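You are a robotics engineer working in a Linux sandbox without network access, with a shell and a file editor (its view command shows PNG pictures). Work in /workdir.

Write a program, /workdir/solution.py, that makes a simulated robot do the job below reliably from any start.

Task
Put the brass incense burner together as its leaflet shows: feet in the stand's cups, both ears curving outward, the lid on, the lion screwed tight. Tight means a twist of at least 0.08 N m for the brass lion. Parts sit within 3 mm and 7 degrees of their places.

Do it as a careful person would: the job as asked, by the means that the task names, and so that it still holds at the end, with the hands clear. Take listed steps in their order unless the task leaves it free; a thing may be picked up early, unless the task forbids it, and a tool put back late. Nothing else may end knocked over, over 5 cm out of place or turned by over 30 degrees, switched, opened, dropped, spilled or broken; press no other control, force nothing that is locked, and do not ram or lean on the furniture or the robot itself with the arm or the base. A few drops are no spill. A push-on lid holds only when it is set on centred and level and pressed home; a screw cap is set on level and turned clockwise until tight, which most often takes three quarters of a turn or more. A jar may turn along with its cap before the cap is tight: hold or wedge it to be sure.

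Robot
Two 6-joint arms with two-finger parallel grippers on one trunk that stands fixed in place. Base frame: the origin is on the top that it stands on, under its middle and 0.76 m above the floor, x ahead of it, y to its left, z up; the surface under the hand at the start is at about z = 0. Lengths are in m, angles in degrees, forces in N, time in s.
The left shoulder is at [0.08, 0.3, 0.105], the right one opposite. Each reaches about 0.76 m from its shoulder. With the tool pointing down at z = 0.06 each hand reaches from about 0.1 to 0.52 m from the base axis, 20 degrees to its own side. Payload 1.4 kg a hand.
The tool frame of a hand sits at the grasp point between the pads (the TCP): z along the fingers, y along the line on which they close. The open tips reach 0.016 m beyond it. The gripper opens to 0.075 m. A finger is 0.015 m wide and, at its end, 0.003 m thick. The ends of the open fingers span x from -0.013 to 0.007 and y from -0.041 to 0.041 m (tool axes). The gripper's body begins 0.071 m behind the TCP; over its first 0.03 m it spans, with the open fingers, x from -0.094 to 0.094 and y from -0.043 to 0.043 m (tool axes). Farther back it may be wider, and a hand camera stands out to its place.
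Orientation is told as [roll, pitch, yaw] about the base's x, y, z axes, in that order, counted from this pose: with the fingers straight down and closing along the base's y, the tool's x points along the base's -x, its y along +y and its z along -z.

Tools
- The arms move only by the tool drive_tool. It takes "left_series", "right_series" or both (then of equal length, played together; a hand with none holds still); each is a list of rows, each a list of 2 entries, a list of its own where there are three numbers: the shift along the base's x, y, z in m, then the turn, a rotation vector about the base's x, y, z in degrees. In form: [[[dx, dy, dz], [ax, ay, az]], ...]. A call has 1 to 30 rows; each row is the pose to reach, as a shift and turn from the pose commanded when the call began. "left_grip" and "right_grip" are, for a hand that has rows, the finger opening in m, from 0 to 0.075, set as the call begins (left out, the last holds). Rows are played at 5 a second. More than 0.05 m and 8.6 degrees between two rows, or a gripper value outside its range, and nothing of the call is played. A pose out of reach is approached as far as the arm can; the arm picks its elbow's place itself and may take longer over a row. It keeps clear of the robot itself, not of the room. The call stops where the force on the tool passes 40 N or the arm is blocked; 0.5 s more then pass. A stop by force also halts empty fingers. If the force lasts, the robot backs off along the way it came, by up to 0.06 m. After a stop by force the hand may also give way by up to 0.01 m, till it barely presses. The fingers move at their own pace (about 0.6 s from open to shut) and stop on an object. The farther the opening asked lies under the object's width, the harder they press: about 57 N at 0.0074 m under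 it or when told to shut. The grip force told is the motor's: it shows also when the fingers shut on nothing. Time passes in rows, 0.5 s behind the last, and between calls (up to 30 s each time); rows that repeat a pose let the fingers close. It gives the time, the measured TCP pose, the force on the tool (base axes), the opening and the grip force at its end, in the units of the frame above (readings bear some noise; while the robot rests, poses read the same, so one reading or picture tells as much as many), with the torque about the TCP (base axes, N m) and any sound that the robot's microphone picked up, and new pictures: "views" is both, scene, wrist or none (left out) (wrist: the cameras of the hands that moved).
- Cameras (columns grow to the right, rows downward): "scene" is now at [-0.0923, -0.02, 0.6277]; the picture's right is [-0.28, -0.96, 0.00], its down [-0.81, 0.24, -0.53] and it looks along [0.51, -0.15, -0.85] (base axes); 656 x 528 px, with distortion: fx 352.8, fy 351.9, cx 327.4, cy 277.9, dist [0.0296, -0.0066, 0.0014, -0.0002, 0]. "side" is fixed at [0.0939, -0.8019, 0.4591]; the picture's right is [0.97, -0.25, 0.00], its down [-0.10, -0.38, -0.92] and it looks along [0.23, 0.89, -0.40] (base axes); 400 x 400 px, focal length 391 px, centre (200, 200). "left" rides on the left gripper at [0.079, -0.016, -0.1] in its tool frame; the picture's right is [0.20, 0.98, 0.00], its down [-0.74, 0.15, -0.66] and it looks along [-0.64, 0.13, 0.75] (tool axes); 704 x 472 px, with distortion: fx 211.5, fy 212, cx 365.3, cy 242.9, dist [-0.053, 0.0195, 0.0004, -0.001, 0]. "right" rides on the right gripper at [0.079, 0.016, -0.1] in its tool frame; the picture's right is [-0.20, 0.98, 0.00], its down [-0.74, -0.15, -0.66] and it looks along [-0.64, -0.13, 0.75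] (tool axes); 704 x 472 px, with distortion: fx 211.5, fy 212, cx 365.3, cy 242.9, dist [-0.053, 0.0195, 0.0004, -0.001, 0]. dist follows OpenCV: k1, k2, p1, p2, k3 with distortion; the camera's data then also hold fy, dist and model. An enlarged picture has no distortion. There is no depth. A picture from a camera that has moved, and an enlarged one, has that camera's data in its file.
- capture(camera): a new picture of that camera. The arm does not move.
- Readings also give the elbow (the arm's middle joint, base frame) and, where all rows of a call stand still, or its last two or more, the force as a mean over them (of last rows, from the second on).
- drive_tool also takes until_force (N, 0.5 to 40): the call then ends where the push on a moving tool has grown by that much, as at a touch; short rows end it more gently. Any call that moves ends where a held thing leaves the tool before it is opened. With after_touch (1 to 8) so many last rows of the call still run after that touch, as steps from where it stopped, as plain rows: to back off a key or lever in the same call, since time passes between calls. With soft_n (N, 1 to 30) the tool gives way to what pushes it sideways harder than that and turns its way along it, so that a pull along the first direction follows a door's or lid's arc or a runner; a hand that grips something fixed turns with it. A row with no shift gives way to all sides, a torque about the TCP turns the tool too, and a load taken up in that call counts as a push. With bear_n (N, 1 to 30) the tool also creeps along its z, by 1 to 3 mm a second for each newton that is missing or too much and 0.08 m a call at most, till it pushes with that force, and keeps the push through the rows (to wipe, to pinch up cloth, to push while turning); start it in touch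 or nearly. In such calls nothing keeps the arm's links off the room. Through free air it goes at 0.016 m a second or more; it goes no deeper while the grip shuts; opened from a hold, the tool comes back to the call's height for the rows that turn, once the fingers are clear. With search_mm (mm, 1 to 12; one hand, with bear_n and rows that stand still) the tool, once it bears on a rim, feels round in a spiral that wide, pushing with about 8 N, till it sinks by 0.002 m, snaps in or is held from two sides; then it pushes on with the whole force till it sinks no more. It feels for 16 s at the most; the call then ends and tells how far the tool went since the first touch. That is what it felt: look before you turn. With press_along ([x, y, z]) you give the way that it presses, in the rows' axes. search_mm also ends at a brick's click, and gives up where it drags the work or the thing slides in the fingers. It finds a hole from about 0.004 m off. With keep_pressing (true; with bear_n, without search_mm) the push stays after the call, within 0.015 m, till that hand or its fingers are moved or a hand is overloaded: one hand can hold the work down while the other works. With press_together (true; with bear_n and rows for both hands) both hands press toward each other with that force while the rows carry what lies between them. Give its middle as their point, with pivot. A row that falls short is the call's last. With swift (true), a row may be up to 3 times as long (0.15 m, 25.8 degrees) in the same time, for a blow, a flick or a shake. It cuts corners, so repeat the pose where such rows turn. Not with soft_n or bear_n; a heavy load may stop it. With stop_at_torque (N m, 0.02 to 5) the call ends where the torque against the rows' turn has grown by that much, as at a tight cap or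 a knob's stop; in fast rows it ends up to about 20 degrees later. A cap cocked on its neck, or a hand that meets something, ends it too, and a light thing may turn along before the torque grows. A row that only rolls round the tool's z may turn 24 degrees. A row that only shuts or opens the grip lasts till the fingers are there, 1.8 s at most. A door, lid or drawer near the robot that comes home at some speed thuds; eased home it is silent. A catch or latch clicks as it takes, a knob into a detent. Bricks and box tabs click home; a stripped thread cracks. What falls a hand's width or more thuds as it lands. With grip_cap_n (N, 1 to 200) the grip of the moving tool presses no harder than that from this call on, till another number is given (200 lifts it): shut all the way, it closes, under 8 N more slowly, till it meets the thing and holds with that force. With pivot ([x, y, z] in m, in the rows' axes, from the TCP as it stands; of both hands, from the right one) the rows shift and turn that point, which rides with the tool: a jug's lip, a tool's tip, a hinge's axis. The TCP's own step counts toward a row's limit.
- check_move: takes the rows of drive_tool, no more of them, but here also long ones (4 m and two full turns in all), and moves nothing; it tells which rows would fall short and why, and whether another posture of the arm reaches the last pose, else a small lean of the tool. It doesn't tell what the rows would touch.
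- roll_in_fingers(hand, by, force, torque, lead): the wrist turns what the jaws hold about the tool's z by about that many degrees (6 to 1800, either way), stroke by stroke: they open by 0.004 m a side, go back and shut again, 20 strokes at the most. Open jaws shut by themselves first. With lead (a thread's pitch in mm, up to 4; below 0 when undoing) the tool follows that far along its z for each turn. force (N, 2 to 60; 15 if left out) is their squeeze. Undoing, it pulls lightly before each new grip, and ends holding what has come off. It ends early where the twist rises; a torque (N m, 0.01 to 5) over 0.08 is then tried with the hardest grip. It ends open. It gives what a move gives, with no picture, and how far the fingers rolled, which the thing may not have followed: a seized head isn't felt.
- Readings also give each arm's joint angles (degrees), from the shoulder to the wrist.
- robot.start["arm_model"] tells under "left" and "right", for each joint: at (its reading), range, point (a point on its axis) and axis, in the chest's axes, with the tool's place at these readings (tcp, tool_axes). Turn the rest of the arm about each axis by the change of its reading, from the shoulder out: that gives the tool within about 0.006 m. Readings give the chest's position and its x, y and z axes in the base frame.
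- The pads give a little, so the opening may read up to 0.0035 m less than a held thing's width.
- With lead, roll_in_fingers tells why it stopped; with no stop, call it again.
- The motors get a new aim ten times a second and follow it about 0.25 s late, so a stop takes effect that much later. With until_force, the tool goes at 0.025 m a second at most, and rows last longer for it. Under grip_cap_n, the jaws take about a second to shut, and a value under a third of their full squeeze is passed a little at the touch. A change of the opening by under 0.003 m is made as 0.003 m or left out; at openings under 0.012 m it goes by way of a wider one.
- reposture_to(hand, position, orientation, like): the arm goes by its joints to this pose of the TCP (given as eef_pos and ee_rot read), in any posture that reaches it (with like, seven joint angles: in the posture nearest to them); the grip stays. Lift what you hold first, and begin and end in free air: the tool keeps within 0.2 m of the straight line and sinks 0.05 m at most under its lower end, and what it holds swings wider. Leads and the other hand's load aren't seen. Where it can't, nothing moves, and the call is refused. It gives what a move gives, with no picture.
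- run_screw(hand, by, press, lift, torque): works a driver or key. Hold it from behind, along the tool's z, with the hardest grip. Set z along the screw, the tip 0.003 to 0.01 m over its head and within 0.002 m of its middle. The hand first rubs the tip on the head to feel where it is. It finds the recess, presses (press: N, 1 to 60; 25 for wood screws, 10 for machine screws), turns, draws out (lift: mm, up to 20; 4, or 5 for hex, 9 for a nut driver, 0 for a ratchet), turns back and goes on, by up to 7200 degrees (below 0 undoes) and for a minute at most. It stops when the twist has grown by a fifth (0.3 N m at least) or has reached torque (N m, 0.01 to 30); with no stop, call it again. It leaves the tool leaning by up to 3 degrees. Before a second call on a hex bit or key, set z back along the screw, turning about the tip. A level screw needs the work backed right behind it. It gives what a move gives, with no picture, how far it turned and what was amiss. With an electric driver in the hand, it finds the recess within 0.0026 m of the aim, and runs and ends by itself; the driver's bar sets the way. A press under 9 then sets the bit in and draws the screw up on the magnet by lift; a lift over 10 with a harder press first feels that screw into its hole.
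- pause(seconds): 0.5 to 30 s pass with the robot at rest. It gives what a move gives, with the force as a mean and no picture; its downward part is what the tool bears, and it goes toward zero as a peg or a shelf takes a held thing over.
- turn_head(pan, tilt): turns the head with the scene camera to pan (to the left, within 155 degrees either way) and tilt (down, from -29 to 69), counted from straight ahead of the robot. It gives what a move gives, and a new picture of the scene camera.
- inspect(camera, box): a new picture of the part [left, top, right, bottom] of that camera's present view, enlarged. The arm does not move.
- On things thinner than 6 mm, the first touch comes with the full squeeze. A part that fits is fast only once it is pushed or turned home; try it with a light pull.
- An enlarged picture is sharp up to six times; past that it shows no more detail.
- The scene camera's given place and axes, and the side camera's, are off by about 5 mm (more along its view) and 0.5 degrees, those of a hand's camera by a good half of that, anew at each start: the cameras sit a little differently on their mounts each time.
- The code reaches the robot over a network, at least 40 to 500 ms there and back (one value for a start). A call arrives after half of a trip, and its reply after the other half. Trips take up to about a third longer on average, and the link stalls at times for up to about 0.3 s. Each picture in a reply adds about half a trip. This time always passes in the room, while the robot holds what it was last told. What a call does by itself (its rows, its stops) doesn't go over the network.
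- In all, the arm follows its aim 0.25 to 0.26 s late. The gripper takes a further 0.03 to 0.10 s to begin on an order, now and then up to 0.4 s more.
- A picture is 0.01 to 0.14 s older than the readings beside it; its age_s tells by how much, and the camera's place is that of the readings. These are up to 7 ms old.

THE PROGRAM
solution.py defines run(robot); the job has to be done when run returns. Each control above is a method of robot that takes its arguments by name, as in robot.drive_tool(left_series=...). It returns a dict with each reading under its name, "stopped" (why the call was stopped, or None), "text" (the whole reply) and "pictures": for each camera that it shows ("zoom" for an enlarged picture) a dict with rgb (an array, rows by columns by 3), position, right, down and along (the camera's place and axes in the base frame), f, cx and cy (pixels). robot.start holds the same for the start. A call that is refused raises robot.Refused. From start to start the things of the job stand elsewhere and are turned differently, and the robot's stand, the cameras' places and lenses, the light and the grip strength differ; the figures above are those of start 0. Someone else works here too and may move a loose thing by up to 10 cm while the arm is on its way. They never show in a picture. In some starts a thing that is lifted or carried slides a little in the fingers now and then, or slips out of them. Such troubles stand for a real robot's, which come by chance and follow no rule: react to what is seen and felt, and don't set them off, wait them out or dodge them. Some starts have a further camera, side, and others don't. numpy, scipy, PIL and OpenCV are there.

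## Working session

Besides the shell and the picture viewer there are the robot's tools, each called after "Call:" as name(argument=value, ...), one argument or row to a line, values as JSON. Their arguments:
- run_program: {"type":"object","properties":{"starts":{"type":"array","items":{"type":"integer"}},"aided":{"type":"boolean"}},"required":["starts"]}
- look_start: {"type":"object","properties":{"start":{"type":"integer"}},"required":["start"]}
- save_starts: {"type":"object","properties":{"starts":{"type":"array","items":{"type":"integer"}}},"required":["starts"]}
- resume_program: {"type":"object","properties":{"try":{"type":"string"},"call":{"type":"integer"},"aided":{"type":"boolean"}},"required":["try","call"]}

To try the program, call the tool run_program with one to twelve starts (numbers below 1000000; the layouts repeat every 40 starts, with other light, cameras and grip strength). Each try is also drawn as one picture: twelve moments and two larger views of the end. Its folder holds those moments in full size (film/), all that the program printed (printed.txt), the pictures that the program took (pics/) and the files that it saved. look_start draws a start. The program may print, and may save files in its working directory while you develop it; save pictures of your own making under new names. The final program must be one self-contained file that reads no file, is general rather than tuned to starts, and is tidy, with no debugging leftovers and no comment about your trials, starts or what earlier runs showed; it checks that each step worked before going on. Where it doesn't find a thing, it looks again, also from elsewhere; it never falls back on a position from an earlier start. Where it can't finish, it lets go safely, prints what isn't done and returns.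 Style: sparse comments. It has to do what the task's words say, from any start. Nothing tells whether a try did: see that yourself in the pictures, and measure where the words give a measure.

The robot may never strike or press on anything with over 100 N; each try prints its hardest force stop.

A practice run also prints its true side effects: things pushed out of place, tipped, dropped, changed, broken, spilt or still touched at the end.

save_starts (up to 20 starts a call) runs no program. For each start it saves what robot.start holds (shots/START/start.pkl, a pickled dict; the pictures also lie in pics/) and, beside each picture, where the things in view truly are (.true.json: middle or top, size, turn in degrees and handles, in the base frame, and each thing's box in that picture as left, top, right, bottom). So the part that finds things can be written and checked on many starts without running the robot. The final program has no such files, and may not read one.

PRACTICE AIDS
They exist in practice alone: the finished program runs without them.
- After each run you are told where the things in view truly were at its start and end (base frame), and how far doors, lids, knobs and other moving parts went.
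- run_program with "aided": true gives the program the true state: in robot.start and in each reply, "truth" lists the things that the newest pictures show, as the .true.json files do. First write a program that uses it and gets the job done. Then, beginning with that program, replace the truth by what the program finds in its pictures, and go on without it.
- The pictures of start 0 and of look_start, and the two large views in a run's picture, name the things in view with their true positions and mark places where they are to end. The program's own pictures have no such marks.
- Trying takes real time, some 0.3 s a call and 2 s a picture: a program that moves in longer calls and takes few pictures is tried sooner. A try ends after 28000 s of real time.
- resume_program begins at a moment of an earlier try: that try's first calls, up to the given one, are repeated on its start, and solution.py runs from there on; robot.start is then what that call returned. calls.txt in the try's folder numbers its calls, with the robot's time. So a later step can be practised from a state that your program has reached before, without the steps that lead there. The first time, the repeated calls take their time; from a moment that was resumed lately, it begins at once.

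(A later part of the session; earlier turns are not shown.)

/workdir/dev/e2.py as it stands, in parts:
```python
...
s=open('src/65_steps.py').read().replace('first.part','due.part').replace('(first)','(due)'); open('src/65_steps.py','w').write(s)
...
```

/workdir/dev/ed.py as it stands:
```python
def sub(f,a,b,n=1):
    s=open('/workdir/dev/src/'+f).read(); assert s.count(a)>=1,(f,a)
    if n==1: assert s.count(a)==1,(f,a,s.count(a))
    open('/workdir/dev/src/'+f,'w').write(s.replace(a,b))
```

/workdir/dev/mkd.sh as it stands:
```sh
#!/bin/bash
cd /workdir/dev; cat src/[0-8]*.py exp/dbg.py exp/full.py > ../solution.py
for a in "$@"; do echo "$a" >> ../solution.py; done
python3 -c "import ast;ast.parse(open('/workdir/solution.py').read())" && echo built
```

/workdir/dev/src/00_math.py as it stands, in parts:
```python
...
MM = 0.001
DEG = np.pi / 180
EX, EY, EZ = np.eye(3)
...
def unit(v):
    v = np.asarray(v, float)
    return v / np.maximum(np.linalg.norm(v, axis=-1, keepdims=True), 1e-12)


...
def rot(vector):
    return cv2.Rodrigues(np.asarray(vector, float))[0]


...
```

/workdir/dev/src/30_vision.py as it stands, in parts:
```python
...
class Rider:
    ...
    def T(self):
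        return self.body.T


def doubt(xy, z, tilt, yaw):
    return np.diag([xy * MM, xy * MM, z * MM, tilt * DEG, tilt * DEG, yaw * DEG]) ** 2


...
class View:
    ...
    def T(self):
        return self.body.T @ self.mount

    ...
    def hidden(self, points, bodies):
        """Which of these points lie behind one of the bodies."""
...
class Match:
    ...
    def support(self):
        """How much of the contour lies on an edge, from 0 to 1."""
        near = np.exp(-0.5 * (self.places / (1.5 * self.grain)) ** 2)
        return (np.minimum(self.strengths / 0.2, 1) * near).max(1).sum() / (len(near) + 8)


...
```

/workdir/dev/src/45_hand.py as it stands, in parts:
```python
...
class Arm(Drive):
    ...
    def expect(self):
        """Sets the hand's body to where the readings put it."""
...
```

View /tmp/m.png

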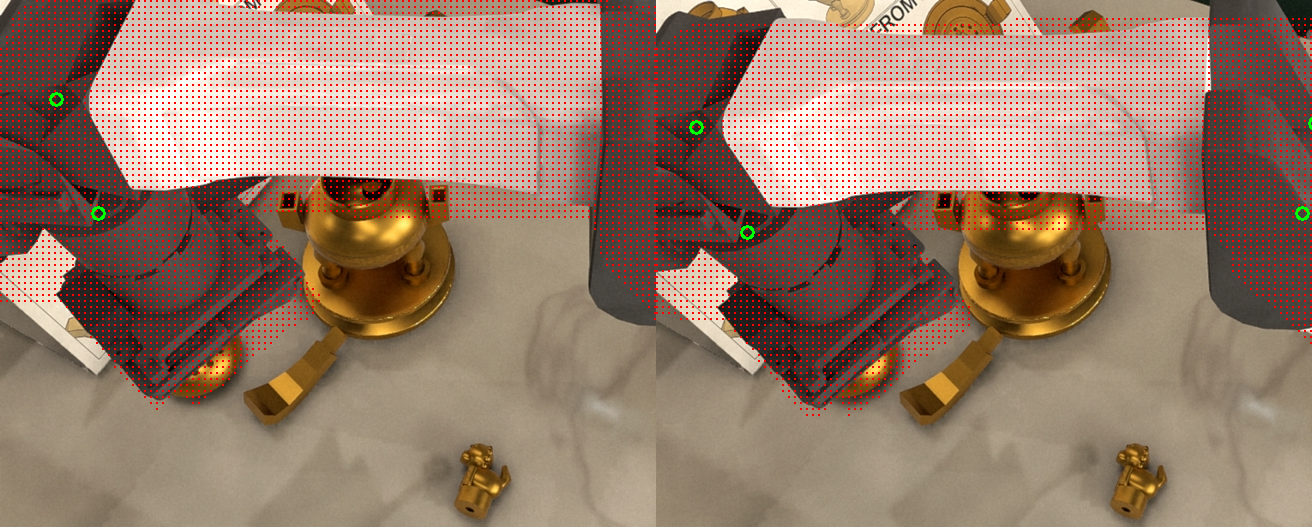

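```bash
cd /workdir/dev; awk 'length>120 {print FILENAME":"FNR": "$0}' src/*.py; cat src/80_screw.py
```

```text
src/50_table.py:67:             self.expect(T, doubt(xy, 0.3, 0.15, yaw) if level else doubt(xy, 0.6 * xy, 1.5 * yaw, yaw) if self.astray else doubt(xy, 1.2, 3, yaw))
src/50_table.py:309:             ties = [support[key] for key in [(scene, arm.held), *((wrist, part) for part in subjects)] if key in support]
src/60_plan.py:18:         return ([((18, 0, 58), EY, 30, 50, 7, 0), ((20.5, 0, 56.8), EY, 30, 50, 10.5, 0.6), ((0, 0, 9), EY, 18, 40, 9, 1)]
src/60_plan.py:25:         found += [((0, -5, 23.5), (0, -0.02, 1), 47, 64, 9, 2), ((0, 0, 31), EY, 41, 58, 9, 7), ((0, -6, 35.5), EX, 24, 40, 8, 3)]
src/80_screw.py:20:         seen = ((unit(view.T[:3, 3] - points) * normals).sum(1) > 0.25) & ~view.hidden(points + 1.5 * MM * normals, blockers)
src/80_screw.py:67:                 return max(rooms, key=lambda s: 9 * (s is present) + min(rooms[s], 40 * DEG) + 0.3 * (s.high - s.low)), window


# ---------------------------------------------------------------- screwing the lion on

Sweep = collections.namedtuple("Sweep", "arm tilt low high entry")
SWING_GAP = 0.06
# How far off the lion's length the fingers may shut. Beyond the first angle they nudge its snout round.
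WINDOWS = np.radians([24, 38, 55])
VENT_ANGLE = 30 * DEG
# Squeeze and downward push. Under the firm push the lid turns along only at about twice the twist asked for.
LIGHT, FIRM = (20, 4), (35, 13)


def vent_phase(views, lid, blockers):
    """How the lid is turned, told by its ring of dark vents and so only within their spacing."""
    turn, total = np.arange(0, 360, 2) * DEG, 0
    ring = np.c_[np.cos(turn), np.sin(turn), np.ones_like(turn)]
    points, normals = apply(lid.T, ring * [0.0232, 0.0232, 0.0233]), ring * [0.66, 0.66, 0.75] @ lid.T[:3, :3].T
    for view in views:
        seen = ((unit(view.T[:3, 3] - points) * normals).sum(1) > 0.25) & ~view.hidden(points + 1.5 * MM * normals, blockers)
        bright = np.log(cv2.remap(view.smooth(2).max(2), view.project(points)[None].astype(np.float32), None,
                                  cv2.INTER_LINEAR)[0] + 8)
        dark = np.clip(np.minimum(np.roll(bright, 4), np.roll(bright, -4)) - bright, 0, 0.5)
        total += (dark * seen * np.exp(2j * np.pi * (turn + yaw_of(lid.T)) / VENT_ANGLE)).sum()
    return np.angle(total) / (2 * np.pi) * VENT_ANGLE


class Screwing(Hands):
    """The wrists cannot point straight down at the lion, so a leaning hand swings round it stroke by stroke."""

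    def __init__(self, robot):
        super().__init__(robot)
        self.tight, self.heading, self.visited = False, 0, []

    def round_lion(self, heading, tilt):
        """The hand's pose with the lion's base between the fingertips."""
        height = self.lion.seat[2, 3] + 0.007
        return heading_pose(apply(self.lid.T, height * EZ), heading, tilt) @ pose(-np.array([1, 0, 10]) * MM)

    def sweeps(self):
        """The ranges of heading through which a hand can swing round the lion."""
        bodies, found = self.obstacles(self.lion, self.lid), []
        for arm, tilt in itertools.product(self.arms, np.radians([23, 30, 37, 44, 51, 58])):
            headings = arm.bearing(self.lion.middle) + np.radians(np.arange(-96, 97, 3))
            free = []
            for back in (0, APPROACH):
                path = np.array([arm.joints_for(backed(self.round_lion(h, tilt), back)) for h in headings])
                fine = np.isfinite(arm.strain(path))
                if fine.any():
                    fine[fine] = self.clearance(arm, path[fine], SWING_GAP, bodies) > 0.004
                free.append(fine)
            for run in np.split(np.arange(len(headings)), np.flatnonzero(np.diff(free[0])) + 1):
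                entries = headings[run[free[0][run] & free[1][run]]]
                if len(entries):
                    found.append(Sweep(arm, tilt, headings[run[0]], headings[run[-1]], entries[len(entries) // 2]))
        return found

    def stroke_room(self, sweep, window):
        """How long a stroke can be that begins where the fingers pass the lion's snout and tail."""
        off = wrap(sweep.high + np.pi / 2 - yaw_of(self.lion.T), np.pi)
        return sweep.high - sweep.low - (0 if abs(off) <= window else (off - window) % np.pi)

    def next_sweep(self, sweeps, present):
        for window in WINDOWS:
            rooms = {sweep: room for sweep in sweeps if (room := self.stroke_room(sweep, window)) > 14 * DEG}
            if rooms:
                return max(rooms, key=lambda s: 9 * (s is present) + min(rooms[s], 40 * DEG) + 0.3 * (s.high - s.low)), window
        raise Trouble("no hand can turn the lion")

    def watch_lion(self, arm):
        """Measures the lion on the lid. Returns how it is turned against the vents."""
        lion = self.lion
        views = self.look(arm, [self.lid, lion, self.bowl, *self.ears], [self.lid, lion])
        self.visited.append(self.heading)
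        blockers, results = [*self.placed(), *self.screens()], []
        for turns in ((0, 15, -15), range(30, 345, 15)):
            for turn in turns:
                lion.expect(self.lid.T @ lion.seat @ turned(turn), doubt(0.4, 0.7, 0.5, 30))
                support = fit(views, [lion], [lion], blockers, (3, 2, 1.2, 0.8))
                results.append((support.get((views[0], lion), 0), lion.T))
            lion.support, lion.T = max(results, key=first)
            if lion.support > 0.5:
                break
        if lion.support < 0.3 or not lion.sit():
            raise Trouble("the lion has left its thread")
        return yaw_of(lion.T) - vent_phase(views, self.lid, blockers)

    def swing(self, sweep, end, **options):
        headings = between(self.heading, end, int(abs(end - self.heading) / (4 * DEG)) + 1)
        path = [sweep.arm.joints_for(self.round_lion(heading, sweep.tilt)) for heading in headings]
        if (sweep.arm.chain.room(np.array(path)) < -DEG).any():
            raise Trouble("a pose is out of reach")
        sweep.arm.follow(path, **options)
        self.heading = end

    def swing_open(self, sweep, end):
        """Swings the open fingers to a heading, and stops to look where they have not been before."""
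        for heading in between(self.heading, end, int(abs(end - self.heading) / (40 * DEG)) + 1)[:-1]:
            if min(abs(heading - other) for other in self.visited) > 25 * DEG:
                self.swing(sweep, heading)
                self.watch_lion(sweep.arm)
        self.swing(sweep, end)
        return self.watch_lion(sweep.arm)

    def enter(self, sweep):
        arm, self.heading, self.visited = sweep.arm, sweep.entry, []
        self.travel(arm, arm.joints_for(backed(self.round_lion(sweep.entry, sweep.tilt), APPROACH)), SWING_GAP)
        for way in (0.025, 0):
            self.watch_lion(arm)
            self.slide(arm, backed(self.round_lion(sweep.entry, sweep.tilt), way))
        self.swing_open(sweep, sweep.low)

    def leave(self, sweep):
        self.swing(sweep, sweep.entry)
        self.back_off(sweep.arm)
        self.park(sweep.arm)

    def stroke(self, sweep, angle, squeeze, push):
        """Grips the lion, turns it clockwise while pushing down, and lets go."""
        arm, start = sweep.arm, self.heading
        arm.settle(arm.joints_for(self.round_lion(start, sweep.tilt)), PAD, 0.8 * MM, 4)
        arm.set_grip(0, grip_cap_n=squeeze)
        if not 0.018 < arm.gap < 0.042:
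            raise Trouble("the fingers missed the lion")
        arm.play([arm.q + arm.lead(arm.q, force) for force in between(0, push, 3)])
        self.swing(sweep, start - angle, push=push)
        arm.set_grip(SWING_GAP)
        self.lion.T = nudge(self.lion.T, np.r_[0, 0, 0, -angle * EZ])
        self.lion.seat = self.lion.seat @ turned(-angle / DEG)

    def screw(self):
        """Turns the lion down till, pressed firmly, it twice takes the lid along instead of turning on it."""
        sweeps, sweep, firm, held_fast = self.sweeps(), None, False, 0
        for _ in range(70):
            best, window = self.next_sweep(sweeps, sweep)
            if best is not sweep:
                if sweep:
                    self.leave(sweep)
                self.enter(best)
            sweep, room = best, max(self.stroke_room(best, window), 0)
            before = self.swing_open(sweep, sweep.low + room)
            gap = self.lion.seat[2, 3] - KNOB_TOP * MM
            firm = firm or gap < 0.8 * MM
            angle = min(room, 47 * DEG) if firm else room
            self.stroke(sweep, angle, *(FIRM if firm else LIGHT))
            dragged = abs(wrap(self.watch_lion(sweep.arm) - before, VENT_ANGLE)) < 4.5 * DEG
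            if abs(wrap(angle - 2 * DEG, VENT_ANGLE)) > 9 * DEG and angle > 10 * DEG and window == WINDOWS[0]:
                held_fast = held_fast + 1 if dragged and firm else 0
                firm = firm or dragged
            if held_fast == 2:
                self.tight = gap < 1.5 * MM
                break
        self.leave(sweep)
        if not self.tight:
            raise Trouble("the lion does not run down its thread")
```

```bash
cd /workdir/dev; cat src/00_math.py src/35_pictures.py src/37_search.py
```

```text
import collections
import contextlib
import functools
import itertools
import operator
import types

import cv2
import numpy as np
from scipy.linalg import block_diag
from scipy.spatial import ConvexHull, cKDTree
from scipy.spatial.distance import cdist
from scipy.spatial.transform import Rotation

MM = 0.001
DEG = np.pi / 180
EX, EY, EZ = np.eye(3)
AROUND = np.vstack([np.eye(3), -np.eye(3)])
first = operator.itemgetter(0)


# ---------------------------------------------------------------- poses

def unit(v):
    v = np.asarray(v, float)
    return v / np.maximum(np.linalg.norm(v, axis=-1, keepdims=True), 1e-12)


def wrap(angle, period=2 * np.pi):
    return (angle + period / 2) % period - period / 2


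def rot(vector):
    return cv2.Rodrigues(np.asarray(vector, float))[0]


def rotvec(matrix):
    return Rotation.from_matrix(matrix).as_rotvec()


def pose(position=(0, 0, 0), axes=None):
    out = np.eye(4)
    out[:3, 3] = position
    if axes is not None:
        out[:3, :3] = axes
    return out


def inv(T):
    return pose(-T[:3, :3].T @ T[:3, 3], T[:3, :3].T)


def apply(T, points):
    if T.ndim == 2:
        return np.asarray(points) @ T[:3, :3].T + T[:3, 3]
    return points @ np.swapaxes(T[..., :3, :3], -1, -2) + T[..., None, :3, 3]


def nudge(T, step):
    """T shifted by step[:3] and turned about its own origin by step[3:], in outer axes."""
    return pose(T[:3, 3] + step[:3], rot(step[3:]) @ T[:3, :3])


def offset(T, origin):
    """The step that nudges origin onto T."""
    return np.r_[T[:3, 3] - origin[:3, 3], rotvec(T[:3, :3] @ origin[:3, :3].T)]


def lever(arm):
    """Turns a step about one origin into the same step about an origin that lies arm from it."""
    return np.block([[np.eye(3), np.cross(np.eye(3), arm).T], [np.zeros((3, 3)), np.eye(3)]])


def shifted(T, shift):
    T = T.copy()
    T[..., :3, 3] += shift
    return T


def yaw_of(T):
    return np.arctan2(T[1, 0], T[0, 0])


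def box_round(view, points, least=0):
    """The part of a camera's own picture that shows these points, or None."""
    local = apply(inv(view.T), points)
    local = local[(local[:, 2] > 0.01) & (np.linalg.norm(local[:, :2], axis=1) < 2.2 * local[:, 2])]
    if not len(local):
        return None
    lens = np.zeros(5) if view.lens is None else np.array(view.lens, float)
    pixels = cv2.projectPoints(local, np.zeros(3), np.zeros(3), view.matrix, lens)[0][:, 0]
    middle, half = (pixels.max(0) + pixels.min(0)) / 2, np.maximum(np.ptp(pixels, axis=0), least) / 2
    low, high = np.maximum(middle - half, 0).astype(int), np.minimum(middle + half, view.size).astype(int)
    return [*low.tolist(), *high.tolist()] if (high - low).min() > 20 else None


def mosaic(robot, camera, box, size):
    """One sharp picture of a large part of a camera's view, pieced together from enlargements."""
    low, high = np.array(box[:2]), np.array(box[2:])
    counts = np.ceil((high - low) / (size / 2.6)).astype(int)
    tiles = []
    for index in itertools.product(*map(range, counts)):
        corners = low + (high - low) * (np.array([index, index]) + [[0], [1]]) / counts + [[-6], [6]]
        part = np.clip(corners, 0, size).astype(int).ravel().tolist()
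        tiles.append(robot.inspect(camera=camera, box=part)["pictures"]["zoom"])
    f = np.mean([tile["f"] for tile in tiles])
    starts = np.array([[-tile["cx"], -tile["cy"]] for tile in tiles]) * [[f / tile["f"]] for tile in tiles]
    ends = starts + [np.array(tile["rgb"].shape[1::-1]) * f / tile["f"] for tile in tiles]
    centre = -starts.min(0)
    canvas = np.zeros((*(ends.max(0) + centre).astype(int)[::-1], 3), np.uint8)
    for tile, start in zip(tiles, starts + centre):
        scale = f / tile["f"]
        warp = np.c_[np.eye(2) * scale, start + 4.5 * scale - 0.5]
        cv2.warpAffine(np.asarray(tile["rgb"])[4:-4, 4:-4], warp, canvas.shape[1::-1], canvas, cv2.INTER_LINEAR,
                       cv2.BORDER_TRANSPARENT)
    return {**tiles[0], "rgb": canvas, "f": f, "fy": f, "cx": centre[0], "cy": centre[1]}


# ---------------------------------------------------------------- searching the table

def leaflet_in(view):
    """The leaflet's pose: where a band inside its border is brightest against a band outside."""
    along = np.linspace(0.05, 0.95, 10)[:, None]
    board = pose(axes=rot(EX * 63 * DEG))
    best, grid = np.array([0.5, 0, -90 * DEG]), np.array([0.25, 0.4, 75 * DEG])
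    for band, counts in ((0.016, (36, 56, 31)), (0.006, (13, 13, 13)), (0.003, (9, 9, 9))):
        bright = np.log(view.smooth(max(1, round(band * view.f[0] / 1.6))).max(2) + 10)
        rings = []
        for inset in (band, -band):
            corners = np.array([[-1, 0, 0], [1, 0, 0], [1, 1, 0], [-1, 1, 0]]) * [0.21 - inset, 0.297 - 2 * inset, 0]
            ring = np.vstack([a + along * (b - a) for a, b in zip(corners, np.roll(corners, -1, 0))])
            rings.append(apply(board, ring + inset * EY))
        xs, ys, yaws = (c + np.linspace(-g, g, n) for c, g, n in zip(best, grid, counts))
        places = np.array([(x, y, 0) for x in xs for y in ys])[:, None]
        scores = []
        for yaw in yaws:
            inner, outer = (cv2.remap(bright, view.project(places + ring @ rot(EZ * yaw).T).astype(np.float32), None,
                                      cv2.INTER_LINEAR, borderMode=cv2.BORDER_REPLICATE) for ring in rings)
            scores.append(np.clip(inner - outer, -0.3, 0.25).mean(1) + 0.15 * inner.mean(1))
        k, i = np.unravel_index(np.argmax(scores), np.shape(scores))
        best, grid = np.array([*places[i, 0, :2], yaws[k]]), 3 * grid / (np.array(counts) - 1)
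    return pose([*best[:2], 0], rot(EZ * best[2]))


class Chart:
    """A picture redrawn on the table's plane, with a map for each material: 1 yes, -1 no, 0 hidden."""

    STEP, CORNER, SIZE = 0.002, np.array([-0.06, -0.56]), (450, 560)

    def __init__(self, view):
        self.eye = view.T[:3, 3]
        self.places = np.dstack(np.meshgrid(*map(np.arange, self.SIZE))) * self.STEP + self.CORNER
        pixels = view.project(np.dstack([self.places, np.zeros(self.SIZE[::-1])]))
        colour = cv2.remap(view.smooth(2), pixels.astype(np.float32), None, cv2.INTER_LINEAR)
        self.seen = view.inside(pixels, 12) & (colour.max(2) > 8)
        middle = self.seen & (np.linalg.norm(self.places - [0.22, -0.02], axis=2) < 0.18)
        red, green, blue = np.moveaxis(colour / np.median(colour[middle if middle.any() else self.seen], 0), 2, 0)
        yellow, ruddy = (green - blue) / (green + blue + 0.08), (red - green) / (red + green + 0.08)
        brass = np.clip(np.minimum(yellow - 0.19, 2 * ruddy + 0.02) / 0.06, -1, 1)
        wood = np.clip(np.minimum(ruddy - 0.065, yellow) / 0.035, -1, 1) * (brass < 0)
        self.maps = {"brass": brass * self.seen, "wood": wood * self.seen}
        self.bare = self.seen & (np.abs(yellow) < 0.1) & (np.abs(ruddy) < 0.06) & (green > 0.55)

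    def cells(self, points):
        """Where the rays through these points meet the table, in cells."""
        spread = self.eye[2] / np.maximum(self.eye[2] - points[..., 2:], 0.05)
        return (self.eye[:2] + (points[..., :2] - self.eye[:2]) * spread - self.CORNER) / self.STEP

    def outline(self, shape, T):
        """The cells that a body covers, as a padded mask and that mask's corner."""
        cells = np.round(self.cells(apply(T, shape.cloud))).astype(int)
        corner = cells.min(0) - 6
        mask = np.zeros((cells.max(0) + 7 - corner)[::-1], np.uint8)
        mask[tuple((cells - corner).T[::-1])] = 1
        return cv2.morphologyEx(mask, cv2.MORPH_CLOSE, np.ones((3, 3))), corner

    def window(self, values, corner, size):
        warp = np.float32([[1, 0, -corner[0]], [0, 1, -corner[1]]])
        return cv2.warpAffine(values.astype(np.float32), warp, tuple(map(int, size)), flags=cv2.INTER_NEAREST)

    def cover(self, body):
        mask, corner = self.outline(body.shape, body.T)
        covered = self.window(cv2.dilate(mask, np.ones((3, 3))), -corner, self.SIZE) > 0
        for values in self.maps.values():
            values[covered] = 0

    def cover_leaflet(self, leaflet):
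        corners = apply(leaflet.T, [[-0.21, 0, 0], [0.21, 0, 0], [0.21, 0.136, 0.265], [-0.21, 0.136, 0.265]])
        covered = cv2.fillConvexPoly(np.zeros(self.seen.shape, np.uint8), self.cells(corners).astype(np.int32), 1) > 0
        self.bare &= ~covered
        for values in self.maps.values():
            values[covered] = np.minimum(values[covered], 0.1)

    def match(self, shape, T, reach):
        """Slides a body up to reach over the table to where its outline suits the map best: score and pose."""
        mask, corner = self.outline(shape, T)
        rim = cv2.dilate(mask, np.ones((7, 7))) - mask
        template = (0.6 * mask / mask.sum() - 0.4 * rim / rim.sum()).astype(np.float32)
        n = int(reach / self.STEP)
        patch = self.window(self.maps[shape.tone], corner - n, np.array(mask.shape[::-1]) + 2 * n)
        _, score, _, place = cv2.minMaxLoc(cv2.matchTemplate(patch, template, cv2.TM_CCORR))
        shrink = 1 - apply(T, shape.middle)[2] / self.eye[2]
        return score, shifted(T, [*((np.array(place) - n) * self.STEP * shrink), 0])

    def at_height(self, shape, T, height=0):
        """The pose slid along the line of sight till the body's lowest point is at this height."""
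        ray = apply(T, shape.middle) - self.eye
        return shifted(T, ray / ray[2] * (height - apply(T, shape.hull)[:, 2].min()))

    def tip(self, shape, T):
        """Tips a body about till its outline suits the map best: score and pose."""
        best = self.match(shape, T, 0.008)
        for angle, axis in itertools.product((14, 14, 7), AROUND):
            tipped = best[1] @ pose(shape.middle, rot(axis * angle * DEG)) @ pose(-shape.middle)
            best = max(best, self.match(shape, self.at_height(shape, tipped), 0.006), key=first)
        return best

    def search(self, shape, poses, count):
        """The likeliest poses of a body anywhere on the table, from poses given about the origin."""
        solid = cv2.erode((self.maps[shape.tone] > 0.5).astype(np.uint8), np.ones((3, 3)))
        seeds = self.places[solid > 0]
        squares, index, sizes = np.unique(seeds // 0.09, axis=0, return_inverse=True, return_counts=True)
        found = []
        for k in np.flatnonzero(sizes >= 6):
            for T in poses:
                shrink = 1 - apply(T, shape.middle)[2] / self.eye[2]
                xy = self.eye[:2] + (seeds[index.ravel() == k].mean(0) - self.eye[:2]) * shrink
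                found.append(self.match(shape, shifted(T, [*xy, 0]), 0.055))
        found = sorted(found, key=first, reverse=True)[:6 * count]
        found = sorted((self.match(shape, T, 0.008) for _, T in found), key=first, reverse=True)
        best = []
        for score, T in found:
            steps = [offset(T, other) for _, other in best]
            if all(np.linalg.norm(s[:3]) > 0.015 or np.linalg.norm(s[3:]) > 22 * DEG for s in steps):
                best.append((score, T))
        return best[:count]
```

```bash
cd /workdir/dev; export OMP_NUM_THREADS=1 OPENBLAS_NUM_THREADS=1; cat > /tmp/e.py <<'E'
from ed import sub
sub('50_table.py','''        else:
            self.expect(T, doubt(xy, 0.3, 0.15, yaw) if level else doubt(xy, 0.6 * xy, 1.5 * yaw, yaw) if self.astray else doubt(xy, 1.2, 3, yaw))
''','''        elif level:
            self.expect(T, doubt(xy, 0.3, 0.15, yaw))
        else:
            self.expect(T, doubt(xy, 0.6 * xy, 1.5 * yaw, yaw) if self.astray else doubt(xy, 1.2, 3, yaw))
''')
sub('50_table.py','''            ties = [support[key] for key in [(scene, arm.held), *((wrist, part) for part in subjects)] if key in support]
''','''            crossings = [(scene, arm.held), *((wrist, part) for part in subjects)]
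            ties = [support[key] for key in crossings if key in support]
''')
sub('60_plan.py','''        return ([((18, 0, 58), EY, 30, 50, 7, 0), ((20.5, 0, 56.8), EY, 30, 50, 10.5, 0.6), ((0, 0, 9), EY, 18, 40, 9, 1)]
                + [((x, 0, z), rot(EY * lean * DEG) @ EX, 11, 36, 10, 1) for x, z, lean in flats])
''','''        return [((18, 0, 58), EY, 30, 50, 7, 0), ((20.5, 0, 56.8), EY, 30, 50, 10.5, 0.6),
                ((0, 0, 9), EY, 18, 40, 9, 1),
                *(((x, 0, z), rot(EY * lean * DEG) @ EX, 11, 36, 10, 1) for x, z, lean in flats)]
''')
sub('60_plan.py','''        found += [((0, -5, 23.5), (0, -0.02, 1), 47, 64, 9, 2), ((0, 0, 31), EY, 41, 58, 9, 7), ((0, -6, 35.5), EX, 24, 40, 8, 3)]
''','''        found += [((0, -5, 23.5), (0, -0.02, 1), 47, 64, 9, 2), ((0, 0, 31), EY, 41, 58, 9, 7),
                  ((0, -6, 35.5), EX, 24, 40, 8, 3)]
''')
sub('80_screw.py','''        seen = ((unit(view.T[:3, 3] - points) * normals).sum(1) > 0.25) & ~view.hidden(points + 1.5 * MM * normals, blockers)
''','''        facing = (unit(view.T[:3, 3] - points) * normals).sum(1) > 0.25
        seen = facing & ~view.hidden(points + 1.5 * MM * normals, blockers)
''')
sub('80_screw.py','''                return max(rooms, key=lambda s: 9 * (s is present) + min(rooms[s], 40 * DEG) + 0.3 * (s.high - s.low)), window
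''','''                best = max(rooms, key=lambda s: min(rooms[s], 40 * DEG) + 0.3 * (s.high - s.low))
                return present if present in rooms else best, window
''')
E
PYTHONPATH=. python3 /tmp/e.py; awk 'length>120 {print FILENAME":"FNR": "$0}' src/*.py; ls /workdir/runs/043_start58 | grep -v "^L\|^ck"; ./mkd.sh ATTEMPTS=12; python3 -m pyflakes --version
```

```text
calls.txt
film
film.png
joints.pkl
log.txt
pics
printed.txt
solution.py
built
python3.13: No module named pyflakes
```

Call:
run_program(
  starts=[89,90,91,92,93,94,95,96,97,98,99,100],
  aided=true,
)

```text
start 89: the program ran to its end; ended at 1372 s after 814 calls; force stops 0; side effects: none; picture: runs/044_start89/film.png
truly, at the start (base frame, m): burner stand middle [0.137, -0.039, 0.017], turned 79.0 degrees; burner bowl middle [0.246, -0.286, 0.052], turned -53.0 degrees; burner lid middle [0.393, -0.052, 0.025], turned 71.0 degrees; burner ear middle [0.298, -0.067, 0.012], turned 14.0 degrees; burner ear middle [0.412, -0.277, 0.053], turned 5.0 degrees; brass lion middle [0.39, 0.054, 0.01], turned 35.0 degrees; wooden ear block middle [0.394, -0.243, 0.014], turned -85.0 degrees; burner leaflet middle [0.549, -0.14, 0.133], turned -90.0 degrees
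truly, at the end (base frame, m): burner stand middle [0.137, -0.039, 0.017], turned 79.0 degrees; burner bowl middle [0.137, -0.039, 0.078], turned 78.0 degrees; burner lid middle [0.136, -0.038, 0.148], turned -114.0 degrees; burner ear middle [0.121, -0.109, 0.128], turned -102.0 degrees; burner ear middle [0.152, 0.032, 0.128], turned 78.0 degrees; brass lion middle [0.138, -0.037, 0.189], turned -57.0 degrees; wooden ear block middle [0.394, -0.243, 0.014], turned -86.0 degrees; fish sauce bottle cap middle [-0.1, 0.12, 0.264], turned 110.0 degrees
The burner is assembled.

start 90: the program ran to its end; ended at 1255 s after 659 calls; force stops 0; side effects: none; picture: runs/044_start90/film.png
truly, at the start (base frame, m): burner stand middle [0.332, 0.035, 0.017], turned -45.0 degrees; burner bowl middle [0.262, -0.164, 0.052], turned -41.0 degrees; burner lid middle [0.238, 0.125, 0.025], turned 141.0 degrees; burner ear middle [0.437, -0.037, 0.053], turned 65.0 degrees; burner ear middle [0.501, -0.067, 0.053], turned 65.0 degrees; brass lion middle [0.17, -0.036, 0.01], turned -107.0 degrees; burner leaflet middle [0.522, 0.183, 0.133], turned -45.0 degrees; wooden ear block middle [0.462, -0.066, 0.014], turned -25.0 degrees; sweets box leaflet middle [0.637, 0.397, 0.133], turned 135.0 degrees; dining chair middle [0.526, -0.242, -0.342], turned -132.0 degrees
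truly, at the end (base frame, m): burner stand middle [0.332, 0.035, 0.017], turned -45.0 degrees; burner bowl middle [0.332, 0.036, 0.078], turned -165.0 degrees; burner lid middle [0.333, 0.036, 0.148], turned 20.0 degrees; burner ear middle [0.262, 0.018, 0.128], turned -165.0 degrees; burner ear middle [0.402, 0.054, 0.128], turned 15.0 degrees; brass lion middle [0.331, 0.035, 0.189], turned 137.0 degrees
Trying again: stopped in row 16 (left hand): the held thing left the tool; the commanded pose is now the measured one
Trying again: stopped in row 13 (left hand): the held thing left the tool; the commanded pose is now the measured one
Trying again: the lion has swung in the fingers
The burner is assembled.

start 91: the program ran to its end; ended at 1053 s after 563 calls; force stops 0; side effects: none; picture: runs/044_start91/film.png
truly, at the start (base frame, m): burner stand middle [0.36, -0.11, 0.017], turned -90.0 degrees; burner bowl middle [0.181, -0.16, 0.052], turned -61.0 degrees; burner lid middle [0.35, 0.044, 0.025], turned 141.0 degrees; burner ear middle [0.412, -0.288, 0.053], turned -30.0 degrees; burner ear middle [0.443, -0.137, 0.012], turned 100.0 degrees; brass lion middle [0.21, -0.03, 0.01], turned 69.0 degrees; wooden ear block middle [0.381, -0.31, 0.014], turned -120.0 degrees; burner leaflet middle [0.599, -0.14, 0.133], turned -90.0 degrees; dining chair middle [0.301, -0.443, -0.342], turned -177.0 degrees; dining chair middle [0.19, 0.378, -0.342], turned 2.0 degrees
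truly, at the end (base frame, m): burner stand middle [0.36, -0.11, 0.017], turned -90.0 degrees; burner bowl middle [0.36, -0.11, 0.078], turned 149.0 degrees; burner lid middle [0.359, -0.111, 0.148], turned 76.0 degrees; burner ear middle [0.422, -0.147, 0.128], turned -31.0 degrees; burner ear middle [0.297, -0.074, 0.128], turned 149.0 degrees; brass lion middle [0.358, -0.112, 0.189], turned 130.0 degrees; wooden ear block middle [0.381, -0.311, 0.014], turned -121.0 degrees; fish sauce bottle cap middle [-0.05, 0.12, 0.264], turned 110.0 degrees; fish sauce bottle middle [-0.05, 0.12, 0.134], turned 110.0 degrees
Trying again: the bowl is not where it was expected
The burner is assembled.

start 92: the program ran to its end; ended at 1057 s after 541 calls; force stops 0; side effects: none; picture: runs/044_start92/film.png
truly, at the start (base frame, m): burner stand middle [0.297, 0.071, 0.017], turned -45.0 degrees; burner bowl middle [0.385, -0.076, 0.052], turned -57.0 degrees; burner lid middle [0.226, 0.229, 0.025], turned -53.0 degrees; burner ear middle [0.25, -0.022, 0.012], turned -137.0 degrees; burner ear middle [0.499, -0.007, 0.053], turned 40.0 degrees; brass lion middle [0.149, 0.134, 0.01], turned 165.0 degrees; burner leaflet middle [0.487, 0.218, 0.133], turned -45.0 degrees; wooden ear block middle [0.465, 0.01, 0.014], turned -50.0 degrees; sweets box leaflet middle [0.602, 0.432, 0.133], turned 135.0 degrees; dining chair middle [0.491, -0.207, -0.342], turned -132.0 degrees
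truly, at the end (base frame, m): burner stand middle [0.297, 0.071, 0.017], turned -45.0 degrees; burner bowl middle [0.297, 0.071, 0.078], turned 75.0 degrees; burner lid middle [0.297, 0.071, 0.148], turned -161.0 degrees; burner ear middle [0.278, 0.002, 0.128], turned -105.0 degrees; burner ear middle [0.316, 0.141, 0.128], turned 75.0 degrees; brass lion middle [0.296, 0.071, 0.189], turned 93.0 degrees; burner leaflet middle [0.487, 0.218, 0.133], turned -45.0 degrees
The burner is assembled.

start 93: the program ran to its end; ended at 1108 s after 622 calls; force stops 0; side effects: none; picture: runs/044_start93/film.png
truly, at the start (base frame, m): burner stand middle [0.332, 0.035, 0.017], turned -45.0 degrees; burner bowl middle [0.349, -0.182, 0.052], turned -41.0 degrees; burner lid middle [0.281, 0.168, 0.025], turned -105.0 degrees; burner ear middle [0.236, -0.012, 0.012], turned -89.0 degrees; burner ear middle [0.487, -0.096, 0.053], turned 59.0 degrees; brass lion middle [0.2, 0.077, 0.01], turned -97.0 degrees; burner leaflet middle [0.522, 0.183, 0.133], turned -45.0 degrees; wooden ear block middle [0.449, -0.092, 0.014], turned -31.0 degrees; sweets box leaflet middle [0.637, 0.397, 0.133], turned 135.0 degrees; dining chair middle [0.526, -0.242, -0.342], turned -132.0 degrees
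truly, at the end (base frame, m): burner stand middle [0.332, 0.035, 0.017], turned -45.0 degrees; burner bowl middle [0.333, 0.036, 0.078], turned 74.0 degrees; burner lid middle [0.332, 0.037, 0.148], turned 101.0 degrees; burner ear middle [0.313, -0.034, 0.128], turned -106.0 degrees; burner ear middle [0.352, 0.106, 0.128], turned 74.0 degrees; brass lion middle [0.331, 0.038, 0.189], turned 50.0 degrees
Trying again: stopped in row 5 (right hand): the held thing left the tool; the commanded pose is now the measured one
Trying again: stopped in row 5 (right hand): the held thing left the tool; the commanded pose is now the measured one
Trying again: the lid is not where it was expected
The burner is assembled.

start 94: the program ran to its end; ended at 1098 s after 564 calls; force stops 0; side effects: none; picture: runs/044_start94/film.png
truly, at the start (base frame, m): burner stand middle [0.208, 0.006, 0.017], turned -135.0 degrees; burner bowl middle [0.341, -0.192, 0.052], turned -29.0 degrees; burner lid middle [0.3, 0.145, 0.025], turned -153.0 degrees; burner ear middle [0.493, -0.003, 0.053], turned 15.0 degrees; burner ear middle [0.512, -0.071, 0.053], turned 15.0 degrees; brass lion middle [0.275, -0.078, 0.023], turned -35.0 degrees; burner leaflet middle [0.522, 0.183, 0.133], turned -45.0 degrees; wooden ear block middle [0.488, -0.041, 0.014], turned -75.0 degrees; sweets box leaflet middle [0.637, 0.397, 0.133], turned 135.0 degrees; dining chair middle [0.526, -0.242, -0.342], turned -132.0 degrees
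truly, at the end (base frame, m): burner stand middle [0.208, 0.006, 0.017], turned -135.0 degrees; burner bowl middle [0.208, 0.006, 0.078], turned 104.0 degrees; burner lid middle [0.208, 0.005, 0.148], turned 34.0 degrees; burner ear middle [0.225, -0.064, 0.128], turned -76.0 degrees; burner ear middle [0.191, 0.077, 0.128], turned 104.0 degrees; brass lion middle [0.207, 0.004, 0.189], turned 163.0 degrees
Trying again: the bowl is not where it was expected
The burner is assembled.

start 95: the program ran to its end; ended at 1282 s after 581 calls; force stops 0; side effects: none; picture: runs/044_start95/film.png
truly, at the start (base frame, m): burner stand middle [0.319, -0.034, 0.017], turned -46.0 degrees; burner bowl middle [0.396, -0.249, 0.052], turned -54.0 degrees; burner lid middle [0.249, 0.082, 0.025], turned 155.0 degrees; burner ear middle [0.475, -0.137, 0.053], turned 40.0 degrees; burner ear middle [0.52, -0.191, 0.053], turned 40.0 degrees; brass lion middle [0.201, 0.003, 0.01], turned -30.0 degrees; wooden ear block middle [0.486, -0.173, 0.014], turned -50.0 degrees; lotus seed dish middle [0.576, 0.527, 0.023], turned 145.0 degrees; burner leaflet middle [0.487, 0.077, 0.133], turned -45.0 degrees; sweets box leaflet middle [0.602, 0.291, 0.133], turned 135.0 degrees; dining chair middle [0.491, -0.348, -0.342], turned -132.0 degrees; dining chair middle [0.267, 0.568, -0.342], turned 45.0 degrees; sweets box lid middle [0.601, 0.707, 0.041], turned 135.0 degrees
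truly, at the end (base frame, m): burner stand middle [0.319, -0.034, 0.017], turned -46.0 degrees; burner bowl middle [0.319, -0.034, 0.078], turned 73.0 degrees; burner lid middle [0.319, -0.033, 0.148], turned 48.0 degrees; burner ear middle [0.298, -0.103, 0.128], turned -107.0 degrees; burner ear middle [0.34, 0.035, 0.128], turned 73.0 degrees; brass lion middle [0.317, -0.033, 0.189], turned 83.0 degrees; fish sauce bottle cap middle [-0.156, -0.198, 0.264], turned 155.0 degrees
The burner is assembled.

start 96: the program ran to its end; ended at 1031 s after 561 calls; force stops 0; side effects: none; picture: runs/044_start96/film.png
truly, at the start (base frame, m): burner stand middle [0.332, 0.035, 0.017], turned -45.0 degrees; burner bowl middle [0.34, -0.181, 0.052], turned -38.0 degrees; burner lid middle [0.308, 0.181, 0.025], turned -42.0 degrees; burner ear middle [0.225, -0.011, 0.012], turned -17.0 degrees; burner ear middle [0.514, -0.103, 0.053], turned 65.0 degrees; brass lion middle [0.18, 0.058, 0.01], turned 100.0 degrees; burner leaflet middle [0.523, 0.184, 0.133], turned -45.0 degrees; wooden ear block middle [0.476, -0.102, 0.014], turned -25.0 degrees; sweets box leaflet middle [0.637, 0.397, 0.133], turned 135.0 degrees; dining chair middle [0.526, -0.242, -0.342], turned -132.0 degrees
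truly, at the end (base frame, m): burner stand middle [0.332, 0.035, 0.017], turned -45.0 degrees; burner bowl middle [0.332, 0.035, 0.078], turned 74.0 degrees; burner lid middle [0.333, 0.036, 0.148], turned -149.0 degrees; burner ear middle [0.312, -0.034, 0.128], turned -106.0 degrees; burner ear middle [0.352, 0.105, 0.128], turned 74.0 degrees; brass lion middle [0.331, 0.036, 0.189], turned 92.0 degrees
The burner is assembled.

start 97: the program ran to its end; ended at 1037 s after 563 calls; force stops 0; side effects: none; picture: runs/044_start97/film.png
truly, at the start (base frame, m): burner stand middle [0.332, 0.035, 0.017], turned -45.0 degrees; burner bowl middle [0.312, -0.179, 0.052], turned -64.0 degrees; burner lid middle [0.23, 0.147, 0.025], turned 93.0 degrees; burner ear middle [0.508, -0.021, 0.053], turned 39.0 degrees; burner ear middle [0.552, -0.075, 0.053], turned 39.0 degrees; brass lion middle [0.187, 0.03, 0.01], turned 100.0 degrees; burner leaflet middle [0.525, 0.186, 0.133], turned -46.0 degrees; wooden ear block middle [0.518, -0.057, 0.014], turned -51.0 degrees; sweets box leaflet middle [0.637, 0.397, 0.133], turned 135.0 degrees; dining chair middle [0.526, -0.242, -0.342], turned -132.0 degrees
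truly, at the end (base frame, m): burner stand middle [0.332, 0.035, 0.017], turned -45.0 degrees; burner bowl middle [0.332, 0.036, 0.078], turned 75.0 degrees; burner lid middle [0.333, 0.036, 0.148], turned -42.0 degrees; burner ear middle [0.313, -0.034, 0.128], turned -105.0 degrees; burner ear middle [0.351, 0.106, 0.128], turned 75.0 degrees; brass lion middle [0.331, 0.036, 0.189], turned 90.0 degrees
Trying again: the bowl is not where it was expected
The burner is assembled.

start 98: the program ran to its end; ended at 1129 s after 573 calls; force stops 0; side effects: none; picture: runs/044_start98/film.png
truly, at the start (base frame, m): burner stand middle [0.332, -0.035, 0.017], turned -45.0 degrees; burner bowl middle [0.439, -0.228, 0.052], turned -49.0 degrees; burner lid middle [0.297, 0.116, 0.025], turned -58.0 degrees; burner ear middle [0.253, 0.043, 0.02], turned 119.0 degrees; burner ear middle [0.522, -0.14, 0.053], turned 40.0 degrees; brass lion middle [0.134, -0.07, 0.01], turned -106.0 degrees; wooden ear block middle [0.488, -0.123, 0.014], turned -50.0 degrees; burner leaflet middle [0.522, 0.112, 0.133], turned -45.0 degrees; sweets box leaflet middle [0.637, 0.326, 0.133], turned 135.0 degrees; dining chair middle [0.526, -0.313, -0.342], turned -132.0 degrees
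truly, at the end (base frame, m): burner stand middle [0.332, -0.035, 0.017], turned -45.0 degrees; burner bowl middle [0.333, -0.036, 0.078], turned 75.0 degrees; burner lid middle [0.332, -0.036, 0.148], turned -178.0 degrees; burner ear middle [0.314, -0.106, 0.128], turned -105.0 degrees; burner ear middle [0.352, 0.034, 0.128], turned 75.0 degrees; brass lion middle [0.331, -0.035, 0.189], turned 50.0 degrees; fish sauce bottle cap middle [-0.12, -0.163, 0.264], turned 155.0 degrees; fish sauce bottle middle [-0.12, -0.163, 0.134], turned 155.0 degrees
The burner is assembled.

start 99: the program ran to its end; ended at 1021 s after 547 calls; force stops 0; side effects: none; picture: runs/044_start99/film.png
truly, at the start (base frame, m): burner stand middle [0.332, 0.035, 0.017], turned -45.0 degrees; burner bowl middle [0.414, -0.16, 0.052], turned -33.0 degrees; burner lid middle [0.292, 0.176, 0.025], turned -29.0 degrees; burner ear middle [0.224, 0.137, 0.012], turned -80.0 degrees; burner ear middle [0.544, -0.076, 0.053], turned 26.0 degrees; brass lion middle [0.184, -0.036, 0.01], turned -67.0 degrees; burner leaflet middle [0.522, 0.183, 0.133], turned -45.0 degrees; wooden ear block middle [0.516, -0.051, 0.014], turned -64.0 degrees; sweets box leaflet middle [0.637, 0.397, 0.133], turned 135.0 degrees; dining chair middle [0.526, -0.242, -0.342], turned -132.0 degrees
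truly, at the end (base frame, m): burner stand middle [0.332, 0.035, 0.017], turned -45.0 degrees; burner bowl middle [0.333, 0.036, 0.078], turned 74.0 degrees; burner lid middle [0.332, 0.036, 0.148], turned -142.0 degrees; burner ear middle [0.313, -0.034, 0.128], turned -106.0 degrees; burner ear middle [0.352, 0.106, 0.128], turned 74.0 degrees; brass lion middle [0.33, 0.037, 0.189], turned 48.0 degrees
The burner is assembled.

start 100: the program ran to its end; ended at 1435 s after 644 calls; force stops 0; side effects: none; picture: runs/044_start100/film.png
truly, at the start (base frame, m): burner stand middle [0.332, -0.035, 0.017], turned -45.0 degrees; burner bowl middle [0.342, -0.258, 0.052], turned -35.0 degrees; burner lid middle [0.296, 0.126, 0.025], turned -54.0 degrees; burner ear middle [0.207, 0.102, 0.012], turned -11.0 degrees; burner ear middle [0.389, 0.042, 0.012], turned 51.0 degrees; brass lion middle [0.185, -0.098, 0.01], turned -135.0 degrees; wooden ear block middle [0.499, -0.103, 0.014], turned -45.0 degrees; burner leaflet middle [0.522, 0.112, 0.133], turned -45.0 degrees; sweets box leaflet middle [0.637, 0.326, 0.133], turned 135.0 degrees; lotus seed dish middle [0.612, 0.562, 0.023], turned 145.0 degrees; dining chair middle [0.526, -0.313, -0.342], turned -132.0 degrees
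truly, at the end (base frame, m): burner stand middle [0.333, -0.036, 0.017], turned -46.0 degrees; burner bowl middle [0.333, -0.035, 0.078], turned 74.0 degrees; burner lid middle [0.332, -0.035, 0.148], turned 169.0 degrees; burner ear middle [0.312, -0.105, 0.128], turned -106.0 degrees; burner ear middle [0.353, 0.034, 0.128], turned 74.0 degrees; brass lion middle [0.331, -0.034, 0.189], turned 47.0 degrees; fish sauce bottle cap middle [-0.12, -0.163, 0.264], turned 155.0 degrees; fish sauce bottle middle [-0.12, -0.163, 0.134], turned 155.0 degrees
Trying again: the bowl is not where it was expected
Trying again: stopped in row 5 (right hand): the held thing left the tool; the commanded pose is now the measured one
Trying again: a pose is out of reach
The burner is assembled.
```

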